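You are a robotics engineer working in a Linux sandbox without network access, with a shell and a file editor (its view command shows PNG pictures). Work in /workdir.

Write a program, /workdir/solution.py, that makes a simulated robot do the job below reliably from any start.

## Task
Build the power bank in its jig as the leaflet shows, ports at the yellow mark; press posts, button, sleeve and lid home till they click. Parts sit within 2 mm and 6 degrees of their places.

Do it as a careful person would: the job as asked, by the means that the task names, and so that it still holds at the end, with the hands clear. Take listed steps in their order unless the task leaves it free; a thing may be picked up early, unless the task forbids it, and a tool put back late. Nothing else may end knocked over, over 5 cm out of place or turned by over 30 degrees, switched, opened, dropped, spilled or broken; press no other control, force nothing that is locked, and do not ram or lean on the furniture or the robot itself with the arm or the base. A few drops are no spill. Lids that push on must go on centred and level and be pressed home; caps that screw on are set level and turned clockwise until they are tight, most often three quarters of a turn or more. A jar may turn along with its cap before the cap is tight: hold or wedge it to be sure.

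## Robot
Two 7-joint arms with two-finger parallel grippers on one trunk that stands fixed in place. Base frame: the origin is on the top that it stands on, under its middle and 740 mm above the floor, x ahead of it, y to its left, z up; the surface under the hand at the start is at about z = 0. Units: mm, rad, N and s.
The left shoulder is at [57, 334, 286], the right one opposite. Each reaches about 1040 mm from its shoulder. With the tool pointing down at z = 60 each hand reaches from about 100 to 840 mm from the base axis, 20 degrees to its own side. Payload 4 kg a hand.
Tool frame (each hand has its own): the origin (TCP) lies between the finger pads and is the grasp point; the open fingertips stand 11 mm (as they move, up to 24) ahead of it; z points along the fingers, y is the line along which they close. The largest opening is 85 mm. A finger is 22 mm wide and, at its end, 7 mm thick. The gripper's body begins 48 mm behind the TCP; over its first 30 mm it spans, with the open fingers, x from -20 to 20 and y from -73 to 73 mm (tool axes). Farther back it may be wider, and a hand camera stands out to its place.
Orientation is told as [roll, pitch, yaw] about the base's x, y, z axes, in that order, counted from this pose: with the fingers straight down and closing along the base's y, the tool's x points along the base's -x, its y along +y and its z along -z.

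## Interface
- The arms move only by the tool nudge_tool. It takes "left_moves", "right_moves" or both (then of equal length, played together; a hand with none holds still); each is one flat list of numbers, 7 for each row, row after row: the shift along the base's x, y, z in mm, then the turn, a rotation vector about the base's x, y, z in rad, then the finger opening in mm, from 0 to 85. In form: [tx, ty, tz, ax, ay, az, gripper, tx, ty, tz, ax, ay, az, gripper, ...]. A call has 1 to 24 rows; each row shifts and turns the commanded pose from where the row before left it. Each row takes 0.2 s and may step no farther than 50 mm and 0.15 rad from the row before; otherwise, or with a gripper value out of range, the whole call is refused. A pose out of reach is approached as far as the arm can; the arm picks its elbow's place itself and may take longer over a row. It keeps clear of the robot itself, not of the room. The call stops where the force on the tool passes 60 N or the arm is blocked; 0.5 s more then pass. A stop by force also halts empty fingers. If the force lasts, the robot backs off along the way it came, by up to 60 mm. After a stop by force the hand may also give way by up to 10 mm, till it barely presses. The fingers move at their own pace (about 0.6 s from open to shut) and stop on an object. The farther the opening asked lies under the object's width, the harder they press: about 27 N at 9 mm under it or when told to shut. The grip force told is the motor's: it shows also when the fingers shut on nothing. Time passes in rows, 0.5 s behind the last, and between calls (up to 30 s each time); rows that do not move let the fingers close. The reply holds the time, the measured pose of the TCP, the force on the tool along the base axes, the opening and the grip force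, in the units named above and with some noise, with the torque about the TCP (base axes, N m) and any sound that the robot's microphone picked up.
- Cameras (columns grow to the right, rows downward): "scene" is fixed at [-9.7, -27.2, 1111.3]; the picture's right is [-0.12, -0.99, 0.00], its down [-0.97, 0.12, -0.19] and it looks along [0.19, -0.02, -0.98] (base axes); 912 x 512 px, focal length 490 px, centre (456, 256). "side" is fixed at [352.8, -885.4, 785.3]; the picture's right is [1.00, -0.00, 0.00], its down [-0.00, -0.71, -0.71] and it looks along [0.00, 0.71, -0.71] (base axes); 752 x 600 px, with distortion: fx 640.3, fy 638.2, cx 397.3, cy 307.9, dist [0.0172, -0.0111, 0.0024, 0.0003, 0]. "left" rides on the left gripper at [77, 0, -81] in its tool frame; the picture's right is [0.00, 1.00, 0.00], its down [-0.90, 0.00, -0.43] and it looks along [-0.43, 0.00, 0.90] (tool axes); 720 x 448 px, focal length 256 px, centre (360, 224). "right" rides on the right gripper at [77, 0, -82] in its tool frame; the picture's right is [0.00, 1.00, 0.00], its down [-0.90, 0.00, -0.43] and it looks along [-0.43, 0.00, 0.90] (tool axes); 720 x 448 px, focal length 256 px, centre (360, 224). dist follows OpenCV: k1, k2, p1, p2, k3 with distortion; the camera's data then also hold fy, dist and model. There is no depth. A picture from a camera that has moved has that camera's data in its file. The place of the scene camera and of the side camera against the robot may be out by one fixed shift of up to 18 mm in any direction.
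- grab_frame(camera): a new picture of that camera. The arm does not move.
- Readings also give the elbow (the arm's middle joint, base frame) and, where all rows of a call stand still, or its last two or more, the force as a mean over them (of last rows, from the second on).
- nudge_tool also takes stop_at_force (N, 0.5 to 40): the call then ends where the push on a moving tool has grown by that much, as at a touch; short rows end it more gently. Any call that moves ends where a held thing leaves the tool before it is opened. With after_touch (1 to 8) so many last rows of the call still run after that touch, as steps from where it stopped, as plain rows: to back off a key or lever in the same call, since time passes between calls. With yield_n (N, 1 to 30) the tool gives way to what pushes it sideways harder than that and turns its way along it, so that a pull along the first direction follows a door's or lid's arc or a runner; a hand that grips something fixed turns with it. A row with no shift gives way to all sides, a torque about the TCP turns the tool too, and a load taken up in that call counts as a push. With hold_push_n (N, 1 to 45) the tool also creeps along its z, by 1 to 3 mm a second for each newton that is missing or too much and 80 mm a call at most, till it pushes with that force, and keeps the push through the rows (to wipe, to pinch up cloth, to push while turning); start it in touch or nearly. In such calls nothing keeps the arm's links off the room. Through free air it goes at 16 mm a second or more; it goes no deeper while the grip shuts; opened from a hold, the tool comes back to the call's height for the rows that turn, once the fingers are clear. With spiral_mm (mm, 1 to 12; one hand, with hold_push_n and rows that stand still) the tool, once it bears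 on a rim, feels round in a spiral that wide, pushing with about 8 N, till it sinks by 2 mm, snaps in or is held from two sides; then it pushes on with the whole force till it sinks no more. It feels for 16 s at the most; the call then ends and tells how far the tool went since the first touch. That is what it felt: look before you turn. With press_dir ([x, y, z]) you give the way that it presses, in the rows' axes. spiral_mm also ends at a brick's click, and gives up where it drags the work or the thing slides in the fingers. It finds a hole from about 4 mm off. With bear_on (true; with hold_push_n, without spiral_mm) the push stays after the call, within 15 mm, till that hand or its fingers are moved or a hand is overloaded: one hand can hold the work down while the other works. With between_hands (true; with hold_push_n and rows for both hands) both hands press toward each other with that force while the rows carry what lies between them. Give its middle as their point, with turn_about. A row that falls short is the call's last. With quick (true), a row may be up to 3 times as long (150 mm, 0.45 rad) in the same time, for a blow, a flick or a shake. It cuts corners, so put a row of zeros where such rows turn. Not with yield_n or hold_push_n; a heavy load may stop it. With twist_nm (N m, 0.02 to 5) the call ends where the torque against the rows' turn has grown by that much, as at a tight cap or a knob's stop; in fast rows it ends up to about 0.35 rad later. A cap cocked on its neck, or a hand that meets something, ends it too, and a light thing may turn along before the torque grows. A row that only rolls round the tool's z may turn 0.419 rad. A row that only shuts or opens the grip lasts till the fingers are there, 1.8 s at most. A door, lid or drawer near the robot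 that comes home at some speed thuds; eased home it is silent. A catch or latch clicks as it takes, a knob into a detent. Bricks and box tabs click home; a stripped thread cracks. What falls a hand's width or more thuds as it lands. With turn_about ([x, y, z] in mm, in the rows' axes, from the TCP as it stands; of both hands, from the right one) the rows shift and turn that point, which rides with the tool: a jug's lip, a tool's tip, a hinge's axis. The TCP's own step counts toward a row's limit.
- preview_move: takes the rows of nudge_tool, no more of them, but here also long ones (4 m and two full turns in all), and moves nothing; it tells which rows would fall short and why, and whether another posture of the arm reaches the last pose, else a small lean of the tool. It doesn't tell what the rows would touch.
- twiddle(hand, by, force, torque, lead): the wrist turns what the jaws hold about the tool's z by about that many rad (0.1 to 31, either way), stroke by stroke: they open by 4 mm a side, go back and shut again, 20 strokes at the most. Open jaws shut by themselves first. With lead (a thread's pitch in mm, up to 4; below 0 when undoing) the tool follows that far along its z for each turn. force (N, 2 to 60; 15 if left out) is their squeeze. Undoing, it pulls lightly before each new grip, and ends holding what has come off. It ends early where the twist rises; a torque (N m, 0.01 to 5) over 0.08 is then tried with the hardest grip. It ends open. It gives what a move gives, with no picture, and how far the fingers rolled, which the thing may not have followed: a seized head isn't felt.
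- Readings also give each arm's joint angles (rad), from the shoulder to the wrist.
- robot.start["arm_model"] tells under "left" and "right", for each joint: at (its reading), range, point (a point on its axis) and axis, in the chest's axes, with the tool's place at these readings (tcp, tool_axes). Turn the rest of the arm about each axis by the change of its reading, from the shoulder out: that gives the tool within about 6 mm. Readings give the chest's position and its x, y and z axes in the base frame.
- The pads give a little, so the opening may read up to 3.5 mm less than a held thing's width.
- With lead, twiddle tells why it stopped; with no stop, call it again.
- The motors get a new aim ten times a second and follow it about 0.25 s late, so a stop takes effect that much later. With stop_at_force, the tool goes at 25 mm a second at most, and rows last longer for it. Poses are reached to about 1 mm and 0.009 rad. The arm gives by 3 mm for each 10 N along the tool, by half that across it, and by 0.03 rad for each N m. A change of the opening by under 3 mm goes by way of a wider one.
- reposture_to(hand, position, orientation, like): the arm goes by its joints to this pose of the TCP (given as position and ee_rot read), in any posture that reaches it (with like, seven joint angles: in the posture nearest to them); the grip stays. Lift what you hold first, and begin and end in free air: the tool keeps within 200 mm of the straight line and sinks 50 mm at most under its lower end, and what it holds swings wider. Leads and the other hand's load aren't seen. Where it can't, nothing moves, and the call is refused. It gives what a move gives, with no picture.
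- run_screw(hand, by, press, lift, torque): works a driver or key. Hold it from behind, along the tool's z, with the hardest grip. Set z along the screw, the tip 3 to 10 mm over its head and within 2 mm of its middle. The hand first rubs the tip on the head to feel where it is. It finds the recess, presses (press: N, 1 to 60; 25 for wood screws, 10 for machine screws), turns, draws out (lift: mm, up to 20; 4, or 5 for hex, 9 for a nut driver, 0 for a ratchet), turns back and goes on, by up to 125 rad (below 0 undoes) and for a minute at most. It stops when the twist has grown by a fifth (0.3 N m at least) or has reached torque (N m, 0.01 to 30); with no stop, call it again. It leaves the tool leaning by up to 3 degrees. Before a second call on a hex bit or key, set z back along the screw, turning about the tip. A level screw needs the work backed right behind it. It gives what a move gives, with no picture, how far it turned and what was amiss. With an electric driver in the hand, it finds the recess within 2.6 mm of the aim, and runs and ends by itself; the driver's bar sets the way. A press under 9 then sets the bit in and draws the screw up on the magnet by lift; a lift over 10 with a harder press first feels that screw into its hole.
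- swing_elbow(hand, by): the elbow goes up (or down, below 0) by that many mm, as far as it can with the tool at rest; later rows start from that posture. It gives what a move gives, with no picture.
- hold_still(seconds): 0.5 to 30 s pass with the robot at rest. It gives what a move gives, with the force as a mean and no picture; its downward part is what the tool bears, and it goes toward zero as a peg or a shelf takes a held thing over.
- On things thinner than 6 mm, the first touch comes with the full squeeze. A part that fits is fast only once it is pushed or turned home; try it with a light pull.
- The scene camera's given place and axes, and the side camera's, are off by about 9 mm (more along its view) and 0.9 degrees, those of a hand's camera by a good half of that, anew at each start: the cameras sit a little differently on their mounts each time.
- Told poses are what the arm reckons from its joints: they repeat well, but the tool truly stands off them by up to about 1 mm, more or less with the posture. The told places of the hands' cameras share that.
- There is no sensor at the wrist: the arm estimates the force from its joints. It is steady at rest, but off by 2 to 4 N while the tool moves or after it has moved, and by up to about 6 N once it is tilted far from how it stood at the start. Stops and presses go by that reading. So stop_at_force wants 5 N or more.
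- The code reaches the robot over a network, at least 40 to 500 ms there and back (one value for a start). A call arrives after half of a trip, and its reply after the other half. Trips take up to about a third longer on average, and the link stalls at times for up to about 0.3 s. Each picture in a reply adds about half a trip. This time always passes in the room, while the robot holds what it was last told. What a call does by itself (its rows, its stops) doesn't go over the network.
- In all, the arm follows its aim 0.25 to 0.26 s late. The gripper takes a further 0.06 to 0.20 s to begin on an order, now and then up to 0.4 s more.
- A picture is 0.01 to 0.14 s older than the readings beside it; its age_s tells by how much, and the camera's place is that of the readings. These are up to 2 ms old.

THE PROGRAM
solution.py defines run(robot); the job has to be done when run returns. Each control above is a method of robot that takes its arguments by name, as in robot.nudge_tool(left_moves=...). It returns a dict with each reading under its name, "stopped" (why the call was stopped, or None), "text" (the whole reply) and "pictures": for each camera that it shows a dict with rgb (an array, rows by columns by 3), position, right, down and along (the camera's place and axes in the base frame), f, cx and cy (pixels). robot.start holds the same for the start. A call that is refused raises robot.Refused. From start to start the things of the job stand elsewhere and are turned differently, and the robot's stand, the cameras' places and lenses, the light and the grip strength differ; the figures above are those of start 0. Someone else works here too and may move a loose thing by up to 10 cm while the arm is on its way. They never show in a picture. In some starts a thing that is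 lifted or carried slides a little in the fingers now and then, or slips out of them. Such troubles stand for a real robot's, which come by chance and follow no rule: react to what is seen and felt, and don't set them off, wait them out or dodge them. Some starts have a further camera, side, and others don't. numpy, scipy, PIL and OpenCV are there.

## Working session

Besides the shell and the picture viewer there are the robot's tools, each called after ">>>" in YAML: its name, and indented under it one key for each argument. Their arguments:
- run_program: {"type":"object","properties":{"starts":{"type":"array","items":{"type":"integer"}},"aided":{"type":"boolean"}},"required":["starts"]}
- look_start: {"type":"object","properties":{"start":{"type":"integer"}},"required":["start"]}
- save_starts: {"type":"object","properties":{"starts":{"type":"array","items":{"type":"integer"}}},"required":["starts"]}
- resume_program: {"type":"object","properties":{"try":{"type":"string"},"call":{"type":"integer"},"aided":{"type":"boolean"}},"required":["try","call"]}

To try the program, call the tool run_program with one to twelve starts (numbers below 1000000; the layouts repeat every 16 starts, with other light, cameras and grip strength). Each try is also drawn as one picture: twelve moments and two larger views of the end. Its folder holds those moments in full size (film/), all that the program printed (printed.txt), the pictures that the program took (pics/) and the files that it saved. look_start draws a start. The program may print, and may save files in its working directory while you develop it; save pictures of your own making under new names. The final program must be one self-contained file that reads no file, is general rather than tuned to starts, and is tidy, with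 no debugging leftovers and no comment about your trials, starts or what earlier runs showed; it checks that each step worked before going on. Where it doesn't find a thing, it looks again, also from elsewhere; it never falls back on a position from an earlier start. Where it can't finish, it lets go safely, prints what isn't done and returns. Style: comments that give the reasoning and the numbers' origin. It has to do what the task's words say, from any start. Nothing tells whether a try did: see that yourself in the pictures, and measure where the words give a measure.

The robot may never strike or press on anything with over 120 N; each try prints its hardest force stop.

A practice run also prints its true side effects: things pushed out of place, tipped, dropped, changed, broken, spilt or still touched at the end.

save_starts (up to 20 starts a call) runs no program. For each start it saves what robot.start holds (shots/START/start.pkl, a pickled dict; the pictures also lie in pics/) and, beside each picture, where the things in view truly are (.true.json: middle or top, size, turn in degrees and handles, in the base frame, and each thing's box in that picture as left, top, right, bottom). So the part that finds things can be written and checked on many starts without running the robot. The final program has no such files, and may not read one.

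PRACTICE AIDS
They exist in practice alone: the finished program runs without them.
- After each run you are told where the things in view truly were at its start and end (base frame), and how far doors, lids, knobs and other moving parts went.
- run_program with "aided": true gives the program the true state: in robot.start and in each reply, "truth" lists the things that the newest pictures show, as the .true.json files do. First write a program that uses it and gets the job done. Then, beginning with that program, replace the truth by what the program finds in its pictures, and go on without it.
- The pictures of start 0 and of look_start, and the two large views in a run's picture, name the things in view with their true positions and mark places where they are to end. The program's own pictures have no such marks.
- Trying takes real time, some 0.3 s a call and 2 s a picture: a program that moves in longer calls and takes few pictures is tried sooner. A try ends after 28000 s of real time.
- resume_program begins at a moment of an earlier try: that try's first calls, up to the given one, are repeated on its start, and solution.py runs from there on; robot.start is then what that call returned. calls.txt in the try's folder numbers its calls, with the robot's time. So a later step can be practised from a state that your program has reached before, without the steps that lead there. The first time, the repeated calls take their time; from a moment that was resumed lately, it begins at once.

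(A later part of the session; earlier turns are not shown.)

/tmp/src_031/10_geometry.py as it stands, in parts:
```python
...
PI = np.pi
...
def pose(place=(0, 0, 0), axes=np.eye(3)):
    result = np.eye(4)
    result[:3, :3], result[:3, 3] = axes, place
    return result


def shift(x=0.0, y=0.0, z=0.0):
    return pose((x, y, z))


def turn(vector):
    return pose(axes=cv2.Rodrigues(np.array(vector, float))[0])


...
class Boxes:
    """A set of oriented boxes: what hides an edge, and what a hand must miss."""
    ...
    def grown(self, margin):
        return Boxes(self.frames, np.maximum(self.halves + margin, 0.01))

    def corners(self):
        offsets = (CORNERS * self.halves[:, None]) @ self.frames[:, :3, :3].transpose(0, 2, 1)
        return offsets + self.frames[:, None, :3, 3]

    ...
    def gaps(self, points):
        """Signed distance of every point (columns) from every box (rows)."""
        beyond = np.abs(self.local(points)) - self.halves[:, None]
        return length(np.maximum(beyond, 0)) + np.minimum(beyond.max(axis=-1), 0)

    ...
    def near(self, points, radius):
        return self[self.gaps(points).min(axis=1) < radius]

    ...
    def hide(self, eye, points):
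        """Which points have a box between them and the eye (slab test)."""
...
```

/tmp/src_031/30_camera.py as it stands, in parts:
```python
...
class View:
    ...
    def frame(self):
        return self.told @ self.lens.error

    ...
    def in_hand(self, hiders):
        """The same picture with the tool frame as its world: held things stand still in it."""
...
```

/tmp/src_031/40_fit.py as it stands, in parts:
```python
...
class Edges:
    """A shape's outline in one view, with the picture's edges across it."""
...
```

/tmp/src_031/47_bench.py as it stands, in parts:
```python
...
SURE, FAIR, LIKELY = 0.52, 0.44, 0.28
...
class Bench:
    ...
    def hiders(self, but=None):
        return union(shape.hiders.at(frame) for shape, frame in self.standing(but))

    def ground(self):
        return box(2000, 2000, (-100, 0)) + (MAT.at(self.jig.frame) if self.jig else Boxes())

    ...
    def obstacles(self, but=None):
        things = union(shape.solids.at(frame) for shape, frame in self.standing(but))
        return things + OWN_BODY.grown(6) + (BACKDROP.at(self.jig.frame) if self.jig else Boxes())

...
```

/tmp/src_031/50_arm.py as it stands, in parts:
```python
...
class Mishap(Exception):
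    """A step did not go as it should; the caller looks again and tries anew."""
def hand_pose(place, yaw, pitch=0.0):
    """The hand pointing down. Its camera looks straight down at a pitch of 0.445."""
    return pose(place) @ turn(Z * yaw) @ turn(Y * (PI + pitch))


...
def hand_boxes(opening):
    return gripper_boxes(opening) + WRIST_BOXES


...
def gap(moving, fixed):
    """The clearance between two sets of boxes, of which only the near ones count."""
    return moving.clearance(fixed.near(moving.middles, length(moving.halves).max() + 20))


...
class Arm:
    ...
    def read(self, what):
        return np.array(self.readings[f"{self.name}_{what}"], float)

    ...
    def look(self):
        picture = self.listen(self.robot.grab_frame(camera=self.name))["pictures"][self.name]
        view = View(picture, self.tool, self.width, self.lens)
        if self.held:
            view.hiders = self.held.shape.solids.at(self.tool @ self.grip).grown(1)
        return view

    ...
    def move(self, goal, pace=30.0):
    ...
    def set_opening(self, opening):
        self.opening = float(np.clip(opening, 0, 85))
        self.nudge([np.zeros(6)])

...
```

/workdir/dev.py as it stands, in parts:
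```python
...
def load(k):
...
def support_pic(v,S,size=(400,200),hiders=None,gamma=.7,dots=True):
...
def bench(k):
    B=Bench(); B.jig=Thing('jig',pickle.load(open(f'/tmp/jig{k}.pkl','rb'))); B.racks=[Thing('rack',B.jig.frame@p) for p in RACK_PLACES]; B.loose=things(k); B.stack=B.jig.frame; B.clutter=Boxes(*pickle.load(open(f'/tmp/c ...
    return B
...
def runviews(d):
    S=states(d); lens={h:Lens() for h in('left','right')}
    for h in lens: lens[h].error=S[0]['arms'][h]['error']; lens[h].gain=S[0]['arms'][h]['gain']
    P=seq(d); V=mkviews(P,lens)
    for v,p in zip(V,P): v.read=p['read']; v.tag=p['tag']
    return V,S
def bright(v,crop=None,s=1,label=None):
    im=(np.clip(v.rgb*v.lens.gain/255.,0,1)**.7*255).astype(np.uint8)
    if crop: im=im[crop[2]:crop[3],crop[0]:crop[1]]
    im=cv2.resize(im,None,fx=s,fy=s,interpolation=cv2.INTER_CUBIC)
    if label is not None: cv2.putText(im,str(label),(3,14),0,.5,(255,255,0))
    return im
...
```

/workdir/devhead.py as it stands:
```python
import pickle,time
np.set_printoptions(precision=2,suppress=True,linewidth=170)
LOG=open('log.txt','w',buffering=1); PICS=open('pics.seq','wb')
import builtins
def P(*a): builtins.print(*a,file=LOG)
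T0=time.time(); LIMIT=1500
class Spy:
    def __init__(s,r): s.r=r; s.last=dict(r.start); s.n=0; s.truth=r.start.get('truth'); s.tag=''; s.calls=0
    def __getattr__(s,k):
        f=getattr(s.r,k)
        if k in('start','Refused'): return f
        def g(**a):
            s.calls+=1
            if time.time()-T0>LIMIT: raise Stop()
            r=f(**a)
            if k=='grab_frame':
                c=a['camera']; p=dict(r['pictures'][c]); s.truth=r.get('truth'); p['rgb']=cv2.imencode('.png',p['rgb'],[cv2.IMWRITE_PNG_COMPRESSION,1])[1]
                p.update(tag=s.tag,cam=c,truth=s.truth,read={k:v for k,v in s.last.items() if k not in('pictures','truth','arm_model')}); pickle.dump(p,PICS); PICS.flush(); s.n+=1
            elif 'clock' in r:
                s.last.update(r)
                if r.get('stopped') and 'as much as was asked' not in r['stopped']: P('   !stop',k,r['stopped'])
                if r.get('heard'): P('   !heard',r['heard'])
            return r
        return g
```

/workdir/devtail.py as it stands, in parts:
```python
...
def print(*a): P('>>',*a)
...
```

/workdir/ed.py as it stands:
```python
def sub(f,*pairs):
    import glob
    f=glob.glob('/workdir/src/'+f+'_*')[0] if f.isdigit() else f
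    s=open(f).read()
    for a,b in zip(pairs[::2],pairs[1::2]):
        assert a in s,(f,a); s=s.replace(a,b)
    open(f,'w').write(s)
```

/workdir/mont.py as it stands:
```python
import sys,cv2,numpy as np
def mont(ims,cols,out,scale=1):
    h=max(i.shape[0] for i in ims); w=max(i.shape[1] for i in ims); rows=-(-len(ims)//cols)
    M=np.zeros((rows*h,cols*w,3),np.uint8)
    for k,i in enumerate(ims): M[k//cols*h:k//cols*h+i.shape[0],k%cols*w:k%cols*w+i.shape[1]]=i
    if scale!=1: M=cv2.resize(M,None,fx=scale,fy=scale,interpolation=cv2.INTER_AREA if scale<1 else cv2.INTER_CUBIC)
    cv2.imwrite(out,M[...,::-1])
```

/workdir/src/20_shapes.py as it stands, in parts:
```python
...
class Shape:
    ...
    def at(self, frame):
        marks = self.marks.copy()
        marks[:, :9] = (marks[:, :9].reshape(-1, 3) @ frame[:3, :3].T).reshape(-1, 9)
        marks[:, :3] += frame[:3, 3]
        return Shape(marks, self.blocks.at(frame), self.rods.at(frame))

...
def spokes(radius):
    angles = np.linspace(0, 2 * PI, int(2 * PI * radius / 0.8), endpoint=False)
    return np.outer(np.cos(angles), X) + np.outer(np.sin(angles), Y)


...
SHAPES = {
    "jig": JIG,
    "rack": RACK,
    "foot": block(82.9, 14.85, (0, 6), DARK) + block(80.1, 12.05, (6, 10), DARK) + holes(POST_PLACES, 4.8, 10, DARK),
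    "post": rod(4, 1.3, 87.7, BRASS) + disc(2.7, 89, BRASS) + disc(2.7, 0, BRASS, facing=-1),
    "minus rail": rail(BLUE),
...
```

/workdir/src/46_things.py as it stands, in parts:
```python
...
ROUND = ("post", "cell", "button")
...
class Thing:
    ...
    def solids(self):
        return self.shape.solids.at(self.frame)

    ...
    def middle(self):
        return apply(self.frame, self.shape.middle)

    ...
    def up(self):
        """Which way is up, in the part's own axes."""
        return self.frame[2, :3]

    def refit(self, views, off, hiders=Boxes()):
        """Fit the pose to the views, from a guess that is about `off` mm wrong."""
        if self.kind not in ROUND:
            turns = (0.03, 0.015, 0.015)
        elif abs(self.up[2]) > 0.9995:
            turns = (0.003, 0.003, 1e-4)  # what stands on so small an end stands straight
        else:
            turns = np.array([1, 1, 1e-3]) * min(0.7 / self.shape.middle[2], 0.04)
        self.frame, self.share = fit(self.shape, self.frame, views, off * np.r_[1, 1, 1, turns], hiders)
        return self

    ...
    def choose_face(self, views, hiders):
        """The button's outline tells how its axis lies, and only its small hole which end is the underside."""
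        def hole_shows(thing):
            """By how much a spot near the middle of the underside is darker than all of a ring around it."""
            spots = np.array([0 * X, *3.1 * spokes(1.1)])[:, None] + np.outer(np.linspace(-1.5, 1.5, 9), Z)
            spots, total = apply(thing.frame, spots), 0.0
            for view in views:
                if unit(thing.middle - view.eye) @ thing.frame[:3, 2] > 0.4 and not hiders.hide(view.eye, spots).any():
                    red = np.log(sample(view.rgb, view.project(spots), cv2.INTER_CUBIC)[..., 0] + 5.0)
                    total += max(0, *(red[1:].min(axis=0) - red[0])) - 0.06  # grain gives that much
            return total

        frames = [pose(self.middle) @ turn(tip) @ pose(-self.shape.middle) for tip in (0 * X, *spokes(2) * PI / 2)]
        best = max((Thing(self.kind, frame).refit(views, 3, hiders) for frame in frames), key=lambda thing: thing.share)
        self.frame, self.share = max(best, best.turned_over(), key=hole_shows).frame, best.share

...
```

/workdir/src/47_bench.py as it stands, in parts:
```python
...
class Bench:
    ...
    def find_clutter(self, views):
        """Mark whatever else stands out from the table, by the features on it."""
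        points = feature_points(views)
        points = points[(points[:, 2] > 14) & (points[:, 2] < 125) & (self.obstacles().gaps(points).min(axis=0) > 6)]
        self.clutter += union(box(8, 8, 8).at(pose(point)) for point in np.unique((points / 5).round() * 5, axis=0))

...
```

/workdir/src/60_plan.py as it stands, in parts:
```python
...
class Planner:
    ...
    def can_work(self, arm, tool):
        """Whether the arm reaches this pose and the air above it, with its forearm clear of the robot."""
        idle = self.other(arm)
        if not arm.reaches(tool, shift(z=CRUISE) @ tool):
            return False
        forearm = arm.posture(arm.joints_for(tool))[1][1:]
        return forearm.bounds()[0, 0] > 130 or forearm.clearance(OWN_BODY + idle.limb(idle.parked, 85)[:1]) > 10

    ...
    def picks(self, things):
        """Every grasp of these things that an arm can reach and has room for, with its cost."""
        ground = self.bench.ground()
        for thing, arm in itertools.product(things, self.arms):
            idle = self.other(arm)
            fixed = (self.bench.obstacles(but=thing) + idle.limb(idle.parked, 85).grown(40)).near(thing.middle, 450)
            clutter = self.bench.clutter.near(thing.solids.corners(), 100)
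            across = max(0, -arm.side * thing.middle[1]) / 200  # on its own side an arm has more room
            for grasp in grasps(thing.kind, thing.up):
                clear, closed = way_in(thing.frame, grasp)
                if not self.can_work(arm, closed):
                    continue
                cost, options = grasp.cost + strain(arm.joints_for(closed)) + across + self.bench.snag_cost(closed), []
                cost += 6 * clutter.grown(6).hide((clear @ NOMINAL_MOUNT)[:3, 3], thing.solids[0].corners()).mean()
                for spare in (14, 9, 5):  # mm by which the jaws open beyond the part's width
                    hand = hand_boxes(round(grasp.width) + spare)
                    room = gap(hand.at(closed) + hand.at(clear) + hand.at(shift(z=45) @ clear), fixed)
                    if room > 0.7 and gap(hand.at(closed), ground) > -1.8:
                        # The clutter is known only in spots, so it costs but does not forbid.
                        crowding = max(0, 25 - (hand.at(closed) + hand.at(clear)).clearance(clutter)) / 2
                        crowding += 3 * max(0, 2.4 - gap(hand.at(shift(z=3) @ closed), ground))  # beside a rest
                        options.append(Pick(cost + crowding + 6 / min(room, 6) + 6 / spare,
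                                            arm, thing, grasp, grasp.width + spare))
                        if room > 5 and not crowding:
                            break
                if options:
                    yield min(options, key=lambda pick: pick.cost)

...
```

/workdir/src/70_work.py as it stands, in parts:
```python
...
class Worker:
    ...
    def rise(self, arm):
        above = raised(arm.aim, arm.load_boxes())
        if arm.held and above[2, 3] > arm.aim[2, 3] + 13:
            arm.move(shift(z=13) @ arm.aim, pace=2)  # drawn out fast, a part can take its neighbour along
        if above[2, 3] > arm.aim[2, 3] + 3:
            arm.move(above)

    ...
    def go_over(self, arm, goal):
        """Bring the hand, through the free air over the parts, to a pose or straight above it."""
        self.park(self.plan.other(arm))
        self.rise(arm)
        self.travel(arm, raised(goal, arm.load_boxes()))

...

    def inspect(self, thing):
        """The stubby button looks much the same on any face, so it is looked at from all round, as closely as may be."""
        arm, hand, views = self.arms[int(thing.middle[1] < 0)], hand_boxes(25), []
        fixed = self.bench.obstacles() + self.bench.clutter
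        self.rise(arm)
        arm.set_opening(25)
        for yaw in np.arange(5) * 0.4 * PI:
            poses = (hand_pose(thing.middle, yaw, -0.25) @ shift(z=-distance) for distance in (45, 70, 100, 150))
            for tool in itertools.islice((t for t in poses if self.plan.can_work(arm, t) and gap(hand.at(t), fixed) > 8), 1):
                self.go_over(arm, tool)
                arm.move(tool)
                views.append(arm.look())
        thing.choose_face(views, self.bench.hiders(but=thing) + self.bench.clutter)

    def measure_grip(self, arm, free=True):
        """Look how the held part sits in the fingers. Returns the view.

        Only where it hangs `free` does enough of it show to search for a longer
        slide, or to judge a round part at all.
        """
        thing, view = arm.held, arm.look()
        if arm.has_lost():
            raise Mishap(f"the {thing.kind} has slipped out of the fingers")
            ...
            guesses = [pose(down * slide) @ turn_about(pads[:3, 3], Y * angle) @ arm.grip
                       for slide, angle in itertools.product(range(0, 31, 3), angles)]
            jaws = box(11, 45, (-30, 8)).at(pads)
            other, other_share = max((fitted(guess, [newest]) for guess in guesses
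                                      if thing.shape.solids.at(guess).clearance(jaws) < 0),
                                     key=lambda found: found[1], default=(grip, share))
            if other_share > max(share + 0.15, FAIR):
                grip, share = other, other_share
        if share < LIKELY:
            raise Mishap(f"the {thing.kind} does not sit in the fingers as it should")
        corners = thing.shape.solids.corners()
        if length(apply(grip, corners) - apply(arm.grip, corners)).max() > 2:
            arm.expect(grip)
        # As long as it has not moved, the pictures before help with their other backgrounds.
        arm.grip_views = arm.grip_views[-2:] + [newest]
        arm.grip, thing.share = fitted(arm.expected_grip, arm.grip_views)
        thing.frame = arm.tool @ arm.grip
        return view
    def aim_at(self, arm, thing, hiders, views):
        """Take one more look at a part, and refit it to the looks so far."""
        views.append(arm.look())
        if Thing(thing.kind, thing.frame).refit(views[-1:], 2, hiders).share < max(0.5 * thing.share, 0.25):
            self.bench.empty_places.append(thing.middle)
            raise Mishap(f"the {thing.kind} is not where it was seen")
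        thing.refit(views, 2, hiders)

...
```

View /tmp/a.png

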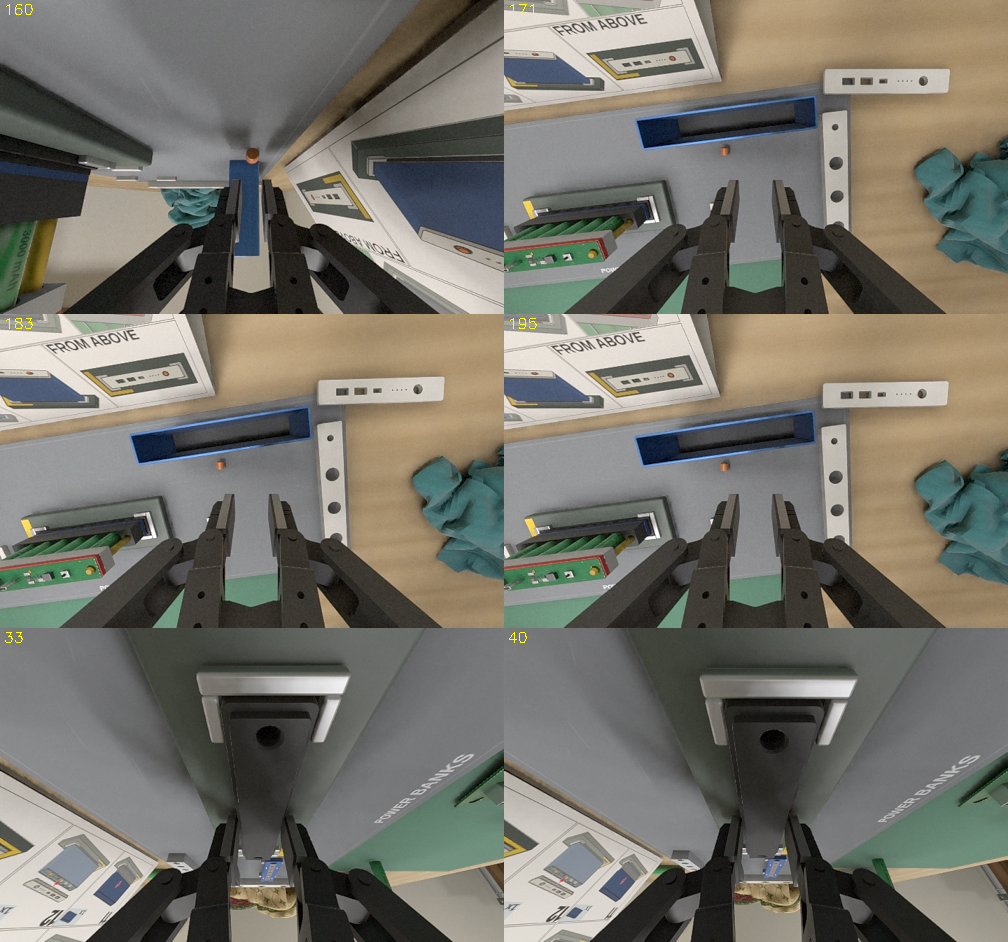

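```bash
cd /workdir && cat > t42.py <<'E'
from dev import *
ims=[]; d='033_start120'
V,S=runviews(d); f=open(f'runs/{d}/faces.seq','rb')
for k in range(4):
    a,b,m,hf,hh=pickle.load(f)
    if k<2: continue
    th=Thing('button',pose(m-5*Z)); H=Boxes(hf,hh); th.choose_face(V[a:b],H); v=V[b]
    print(len(Edges(v,th.shape.at(th.frame),H,5)),len(Edges(v,th.shape.at(th.frame),Boxes(),5)),Thing('button',th.frame).refit([v],2,H).share,Thing('button',th.frame).refit([v],2).share)
    ims.append(support_pic(v,th.shape.at(th.frame),size=(400,250)))
V,S=runviews('033_start118')
for n in (44,45,46,49):
    s=[s for s in S if s['what']=='grip' and s['n']>=45][0]; v=V[n]; g=s['arms'][v.h]['grip']; h=v.in_hand(Boxes())
    ims.append(support_pic(h,SHAPES['post'].at(g),size=(600,250)))
mont(ims,2,'/tmp/a.png')
E
python t42.py
python - <<'E'
import glob,re,collections,numpy as np
Q=collections.defaultdict(list)
for f in glob.glob('/workdir/runs/0*/log.txt'):
    if int(f.split('/')[3][:3])<17: continue
    k=None; q=[]
    for l in list(open(f))+['== end 0  t=']:
        if l.startswith('=='):
            if q: Q[k].append((np.median(q),f.split('/')[3]))
            k=re.match(r'== (.*?) -?\d',l); k=k and k[1]; q=[]
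        elif re.match(r'  (grip|GRIP) #',l): q.append(float(re.search(r'q(\d\.\d+)',l)[1]))
for k,v in Q.items(): v.sort(); print(k,len(v),np.percentile([x[0] for x in v],(5,20,50)).round(2),[(float(round(a,2)),b) for a,b in v[:3]])
E
```

```text
18 18 0.7471814649808863 0.7471814649808863
19 19 0.7572227639467345 0.7572227639467345
foot 45 [0.6  0.64 0.72] [(0.55, '033_start118'), (0.6, '033_start119'), (0.6, '017_start39')]
post 101 [0.5  0.54 0.57] [(0.31, '033_start118'), (0.32, '025_start70'), (0.48, '020_start61')]
minus rail 35 [0.78 0.79 0.8 ] [(0.77, '033_start115'), (0.78, '020_start60'), (0.78, '029_start82')]
deep spacer 34 [0.57 0.6  0.64] [(0.38, '025_start69'), (0.53, '033_start114'), (0.59, '020_start60')]
cell 195 [0.55 0.62 0.68] [(0.42, '017_start33'), (0.51, '018_start51'), (0.52, '018_start51')]
shallow spacer 27 [0.57 0.6  0.63] [(0.55, '033_start113'), (0.56, '029_start85'), (0.58, '017_start11')]
plus rail 26 [0.78 0.79 0.8 ] [(0.73, '017_start11'), (0.78, '029_start85'), (0.79, '018_start55')]
board 34 [0.5  0.55 0.61] [(0.45, '030_start108'), (0.48, '017_start34'), (0.51, '030_start110')]
button 52 [0.34 0.48 0.56] [(0.29, '031_start101'), (0.3, '031_start99'), (0.34, '018_start51')]
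sleeve 18 [0.62 0.64 0.66] [(0.59, '018_start63'), (0.62, '018_start49'), (0.62, '018_start51')]
lid 14 [0.78 0.8  0.84] [(0.75, '033_start112'), (0.79, '017_start37'), (0.79, '018_start63')]
None 3 [0.71 0.73 0.78] [(0.7, '028_start111'), (0.78, '028_start105'), (0.78, '028_start70')]
```

View /tmp/a.png

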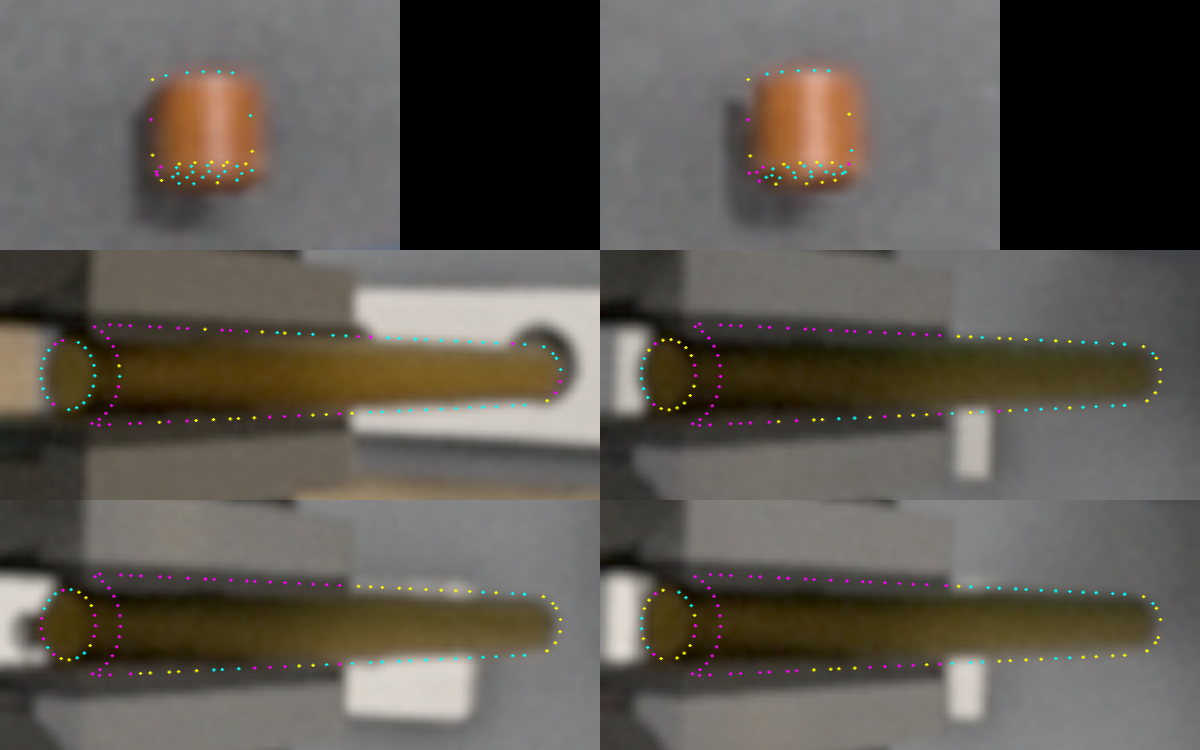

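```bash
cd /workdir && grep -A4 "FACE #1[567]" runs/033_start120/log.txt | cut -c1-120; cat > t42.py <<'E'
from dev import *
ims=[]; d='033_start120'
V,S=runviews(d); f=open(f'runs/{d}/faces.seq','rb')
for k in range(4):
    a,b,m,hf,hh=pickle.load(f)
    if k<1: continue
    th=Thing('button',pose(m-5*Z)); H=Boxes(hf,hh); th.choose_face(V[a:b],H); print(th.middle); th.refit(V[b:b+1],2,H); v=V[b+1]
    print(th.middle,len(Edges(v,th.shape.at(th.frame),H,5)),len(Edges(v,th.shape.at(th.frame),Boxes(),5)),Thing('button',th.frame).refit([v],2,H).share,Thing('button',th.frame).refit([v],2).share)
    ims+=[bright(v,s=.6),support_pic(v,th.shape.at(th.frame),size=(400,250))]
mont(ims,2,'/tmp/a.png')
E
python t42.py
```

```text
  FACE #154-158 [495 -99  13] [-0.06  1.    0.02] q0.64 [] truth 496 -100 z-16--2 y-1 t90
 pick right [495 -99  13] c12.9 g3.1 o5 q0.64
  aim #159 [-0.4 1.1 0.0|-126 -7 -12] q0.65 truth 496 -100 z-16--2 y-1 t90
  aim #160 [-0.1 0.3 0.8|-85 -7 -33] q0.69 truth 496 -100 z-16--2 y-1 t90
>> button: the fingers did not close properly on the button
--
  FACE #166-170 [ 449 -198   13] [ 0.99 -0.13 -0.03] q0.72 [] truth 450 -199 z-16--1 y82 t90
 pick right [ 449 -198   13] c4.1 g1.0 o14 q0.72
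  aim #171 [0.3 1.1 0.4|9 72 -6] q0.74 truth 450 -199 z-16--1 y82 t90
>> button: the button is not where it was seen
  recover call 679 pic 173 []
--
  FACE #178-182 [ 450 -198   13] [ 0.99 -0.15 -0.02] q0.73 [] truth 450 -199 z-16--1 y82 t90
 pick right [ 450 -198   13] c10.1 g1.0 o14 q0.73
  aim #183 [0.1 1.5 0.6|11 78 0] q0.79 truth 450 -199 z-16--1 y82 t90
>> button: the button is not where it was seen
  recover call 718 pic 185 []
[495.78 -99.45  12.9 ]
[495.47 -98.52  12.69] 45 45 0.7003961156152044 0.7003961156152044
[ 449.96 -198.52   13.82]
[ 450.28 -197.46   13.86] 0 33 0.0 0.021747313372573976
[ 450.19 -198.42   13.55]
[ 450.23 -197.19   13.67] 0 33 0.0 0.01417456509621075
```

View /tmp/a.png

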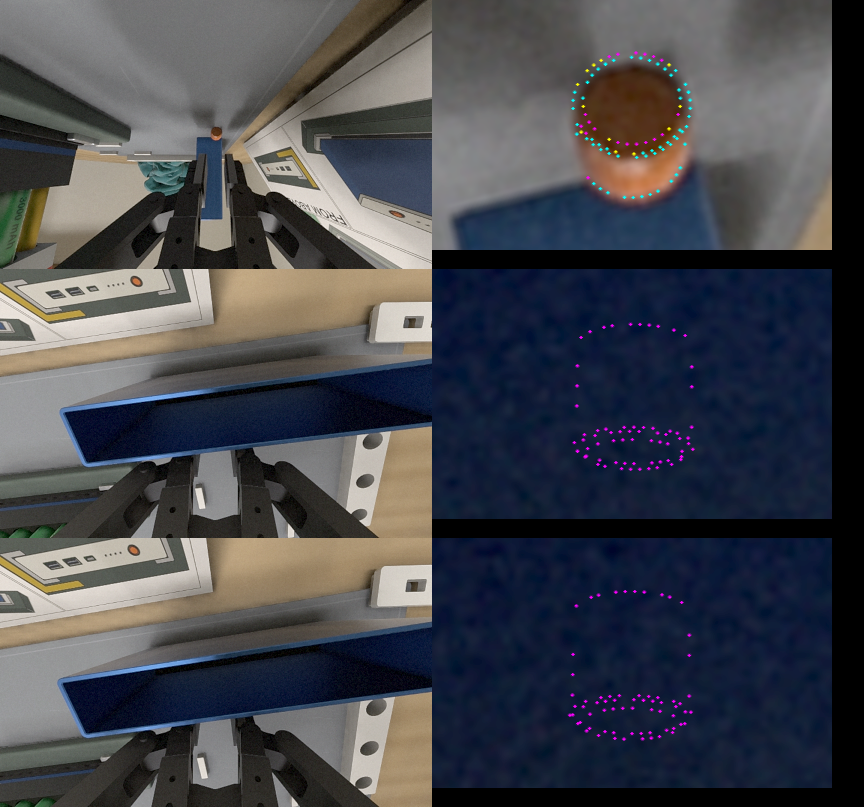

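```bash
cd /workdir && cat > e3.py <<'E'
from ed import sub
sub('46','''        elif abs(self.up[2]) > 0.9995:
            turns = (0.003, 0.003, 1e-4)  # what stands on so small an end stands straight''','''        elif abs(self.up[2]) > 0.9995 or self.kind == "button":
            turns = (0.003, 0.003, 1e-4)  # what rests on so small a face rests level''',
'min(0.7 / self.shape.middle[2], 0.04)','0.7 / self.shape.middle[2]',
'''        frames = [pose(self.middle) @ turn(tip) @ pose(-self.shape.middle) for tip in (0 * X, *spokes(2) * PI / 2)]
        best = max((Thing(self.kind, frame).refit(views, 3, hiders) for frame in frames), key=lambda thing: thing.share)
''','''        def best_of(places, tips):
            frames = [pose(place) @ turn(tip) @ pose(-self.shape.middle) for place in places for tip in tips]
            return max((Thing(self.kind, frame).refit(views, 3, hiders) for frame in frames),
                       key=lambda thing: thing.share + 0.03 * thing.up[2])

        rolled_to = best_of(self.middle + [0 * X, *9 * spokes(0.8)], [0 * X]).middle
        best = best_of([rolled_to], (0 * X, *spokes(3.2) * PI / 2))
''')
sub('47','''        points = points[(points[:, 2] > 14) & (points[:, 2] < 125) & (self.obstacles().gaps(points).min(axis=0) > 6)]
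''','''        unknown = (self.obstacles() + self.ground()).gaps(points).min(axis=0) > 6
        points = points[unknown & (points[:, 2] > 14) & (points[:, 2] < 125)]
''')
sub('60','''            across = max(0, -arm.side''','''            hiders = clutter.grown(6) + self.bench.hiders(but=thing).near(thing.middle, 150)
            across = max(0, -arm.side''','6 * clutter.grown(6).hide(','6 * hiders.hide(')
sub('70','''        if Thing(thing.kind, thing.frame).refit(views[-1:], 2, hiders).share < max(0.5 * thing.share, 0.25):
''','''        in_sight = hiders.hide(views[-1].eye, thing.solids[0].corners()).mean() < 0.8
        if in_sight and Thing(thing.kind, thing.frame).refit(views[-1:], 2, hiders).share < max(0.5 * thing.share, 0.25):
''','''        if share < LIKELY:
            raise Mishap(f"the {thing.kind} does not sit''','''        if share < (0.2 if thing.kind in ROUND else LIKELY):  # a rod's flanks hardly show against the pads
            raise Mishap(f"the {thing.kind} does not sit''')
E
python e3.py; cat > t43.py <<'E'
from dev import *
import dev
for d in [d[5:] for d in sorted(glob.glob('runs/033_*'))][int(sys.argv[1])::2]:
    V,S=runviews(d); f=open(f'runs/{d}/faces.seq','rb')
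    for k in range(4):
        try: a,b,m,hf,hh=pickle.load(f)
        except EOFError: break
        t=[t for t in V[b-1].truth if t['name']=='push button'][0]; o=[]
        for vs in (V[a:b],V[a:a+1],V[a+1:a+3]):
            th=Thing('button',pose(m-5*Z)); th.choose_face(vs,Boxes(hf,hh)); o.append('%s %.2f'%(th.frame[:3,2].round(1),th.share))
        print(d[9:],a,t['tilt'],t['yaw'],*o,sep=' | ')
E
(python t43.py 0 > /tmp/o0 & python t43.py 1 >/tmp/o1; wait); cat /tmp/o0 /tmp/o1
```

```text
112 | 141 | 0 | 18.0 | [0. 0. 1.] 0.76 | [-0.  0.  1.] 0.74 | [ 0. -0.  1.] 0.76
112 | 159 | 90 | 107.0 | [1.  0.3 0. ] 0.72 | [ 0.9  0.4 -0. ] 0.75 | [1.  0.3 0. ] 0.72
112 | 167 | 0 | 83.0 | [0. 0. 1.] 0.80 | [-0. -0.  1.] 0.79 | [ 0. -0.  1.] 0.82
114 | 154 | 0 | 72.0 | [-0. -0.  1.] 0.80 | [-0. -0.  1.] 0.83 | [-0. -0.  1.] 0.81
114 | 172 | 90 | 30.0 | [ 0.5 -0.9 -0. ] 0.74 | [ 0.5 -0.9  0. ] 0.80 | [ 0.6 -0.8  0. ] 0.72
114 | 180 | 0 | 147.0 | [-0.  0.  1.] 0.75 | [-0. -0.  1.] 0.74 | [-0. -0.  1.] 0.74
118 | 171 | 0 | 31.0 | [-0.  0.  1.] 0.76 | [-0.  0.  1.] 0.78 | [-0. -0.  1.] 0.78
120 | 136 | 0 | -53.0 | [-0.  0.  1.] 0.79 | [-0.  0.  1.] 0.85 | [-0.  0.  1.] 0.79
120 | 154 | 90 | -1.0 | [0. 1. 0.] 0.62 | [-0. -1.  0.] 0.74 | [0.1 1.  0. ] 0.81
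120 | 166 | 90 | 82.0 | [ 1.  -0.1 -0. ] 0.72 | [ 1.  -0.1 -0. ] 0.77 | [ 0. -0.  1.] 0.64
120 | 178 | 90 | 82.0 | [ 1.  -0.1 -0. ] 0.73 | [ 1.  -0.1 -0. ] 0.78 | [-0.  0.  1.] 0.69
113 | 145 | 0 | 147.0 | [-0. -0.  1.] 0.72 | [-0.  0.  1.] 0.74 | [-0. -0.  1.] 0.72
113 | 163 | 90 | -46.0 | [0.7 0.7 0. ] 0.64 | [0.8 0.6 0. ] 0.81 | [0.7 0.7 0. ] 0.67
113 | 171 | 180 | -116.0 | [-0. -0. -1.] 0.68 | [-1.   0.2 -0. ] 0.72 | [-0. -0. -1.] 0.65
113 | 181 | 180 | -116.0 | [ 0. -0. -1.] 0.70 | [-1.   0.2 -0. ] 0.76 | [-0. -0. -1.] 0.77
115 | 145 | 0 | -135.0 | [-0.  0.  1.] 0.80 | [-0. -0.  1.] 0.81 | [-0. -0.  1.] 0.82
115 | 165 | 90 | -162.0 | [-0.3  1.   0. ] 0.62 | [ 0.2 -1.  -0. ] 0.72 | [-0.4  0.9  0. ] 0.81
115 | 173 | 90 | 138.0 | [-0.7 -0.7  0. ] 0.69 | [-0.6 -0.8 -0. ] 0.65 | [-0.7 -0.7 -0. ] 0.62
115 | 185 | 90 | 142.0 | [-0.6 -0.8  0. ] 0.70 | [-0.7 -0.7 -0. ] 0.64 | [-0.6 -0.8  0. ] 0.68
119 | 151 | 0 | -20.0 | [-0.  0.  1.] 0.74 | [-0.  0.  1.] 0.84 | [ 0. -0.  1.] 0.70
119 | 170 | 90 | 170.0 | [-0.1 -1.   0. ] 0.72 | [0.1 1.  0. ] 0.83 | [-0.1 -1.   0. ] 0.67
121 | 149 | 0 | -178.0 | [-0.  0.  1.] 0.79 | [-0.  0.  1.] 0.88 | [-0.  0.  1.] 0.72
121 | 169 | 0 | 47.0 | [0. 0. 1.] 0.80 | [-0.  0.  1.] 0.84 | [ 0. -0.  1.] 0.83
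121 | 182 | 0 | 76.0 | [-0.  0.  1.] 0.81 | [-0. -0.  1.] 0.84 | [ 0. -0.  1.] 0.80
```

```bash
cd /workdir && python - <<'E'
s=open('src/70_work.py').read()
a=s.index('    def inspect('); b=s.index('    def measure_grip(')
s=s[:a]+'''    def inspect(self, thing):
        """The stubby button looks much the same on any face, so it is looked at closely from five sides."""
        arm, fixed, views = self.arms[int(thing.middle[1] < 0)], self.bench.obstacles() + self.bench.clutter, []
        self.rise(arm)
        arm.set_opening(25)
        for yaw in np.arange(5) * 0.4 * PI:
            for distance in (45, 70, 100, 150):
                tool = hand_pose(thing.middle, yaw, -0.25) @ shift(z=-distance)
                if self.plan.can_work(arm, tool) and gap(hand_boxes(25).at(tool), fixed) > 8:
                    with contextlib.suppress(Mishap):
                        self.go_over(arm, tool)
                        arm.move(tool)
                        views.append(arm.look())
                    break
        thing.choose_face(views, self.bench.hiders(but=thing) + self.bench.clutter)

'''+s[b:]
open('src/70_work.py','w').write(s)
E
sed -i 's/LIMIT=1500/LIMIT=4200/' devhead.py; sh mk.sh; sed -n '/def choose_face/,/def turned_over/p' src/46_things.py; sed -n '/def setting_down/,$p' src/60_plan.py; awk 'length>120' src/*.py | wc -l
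```

```text
    def choose_face(self, views, hiders):
        """The button's outline tells how its axis lies, and only its small hole which end is the underside."""
        def hole_shows(thing):
            """By how much a spot near the middle of the underside is darker than all of a ring around it."""
            spots = np.array([0 * X, *3.1 * spokes(1.1)])[:, None] + np.outer(np.linspace(-1.5, 1.5, 9), Z)
            spots, total = apply(thing.frame, spots), 0.0
            for view in views:
                if unit(thing.middle - view.eye) @ thing.frame[:3, 2] > 0.4 and not hiders.hide(view.eye, spots).any():
                    red = np.log(sample(view.rgb, view.project(spots), cv2.INTER_CUBIC)[..., 0] + 5.0)
                    total += max(0, *(red[1:].min(axis=0) - red[0])) - 0.06  # grain gives that much
            return total

        def best_of(places, tips):
            frames = [pose(place) @ turn(tip) @ pose(-self.shape.middle) for place in places for tip in tips]
            return max((Thing(self.kind, frame).refit(views, 3, hiders) for frame in frames),
                       key=lambda thing: thing.share + 0.03 * thing.up[2])

        rolled_to = best_of(self.middle + [0 * X, *9 * spokes(0.8)], [0 * X]).middle
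        best = best_of([rolled_to], (0 * X, *spokes(3.2) * PI / 2))
        self.frame, self.share = max(best, best.turned_over(), key=hole_shows).frame, best.share

    def turned_over(self, axis=X):
    def setting_down(self, arm):
        """The hand's pose to put its part on free, level ground, as near to upright as it can; and the drop."""
        thing, ground, hand, options = arm.held, self.bench.ground(), hand_boxes(round(arm.width) + 14), []
        fixed, back = self.bench.obstacles() + self.bench.clutter + self.bench.kept_free, -arm.grip[2, :3]
        # The button is too small to hand over, so it is righted by way of its side.
        for rank, up in enumerate([Z] + [back * (1, 1, 0) + 1e-3 * X] * (thing.kind == "button") + [back]):
            rest, size = resting(thing.kind, up)
            tool = inverse(arm.grip @ rest)
            if thing.kind == "button":  # from 20 degrees on its rim it settles by itself, and the fingers stay higher
                tool = turn_about(unit(tool[:3, 2] * (1, 1, 0)) * size[0] / 2, 0.45 * swing(tool[:3, 2], -Z)) @ tool
            drop = max(0, -hand.at(tool).bounds()[0, 2])  # where the fingers touch down before the part
            for x, y, yaw in itertools.product(range(135, 600, 35), range(-500, 501, 40), np.arange(8) * PI / 4):
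                sole = shift(x, y, ground.heights((x, y, 0))[0]) @ turn(Z * yaw)
                goal = shift(z=drop) @ sole @ tool
                if tool[2, 2] < -0.6 and drop < 12 and arm.reaches(goal):
                    cost = 8 * rank + strain(arm.joints_for(goal)) + np.hypot(x - 330, y - 180 * arm.side) / 200
                    options.append((cost, box(*size[:2] / 2, (0, size[2])).at(sole), goal, drop))
        for margin, (_, part, goal, drop) in itertools.product((25, 12), sorted(options, key=lambda option: option[0])):
            level = np.ptp(ground.heights(part.grown(8).corners())) == 0 and gap(part + hand.at(goal), ground) > -0.5
            if (level and gap(part, fixed) > margin
                    and gap(hand.at(goal) + hand.at(shift(z=60) @ goal), fixed) > margin / 3
                    and self.can_work(arm, goal) and self.route(arm, raised(goal, arm.load_boxes()))):
                return goal, drop
        raise Mishap(f"there is no room to put the {thing.kind} down")
8
```

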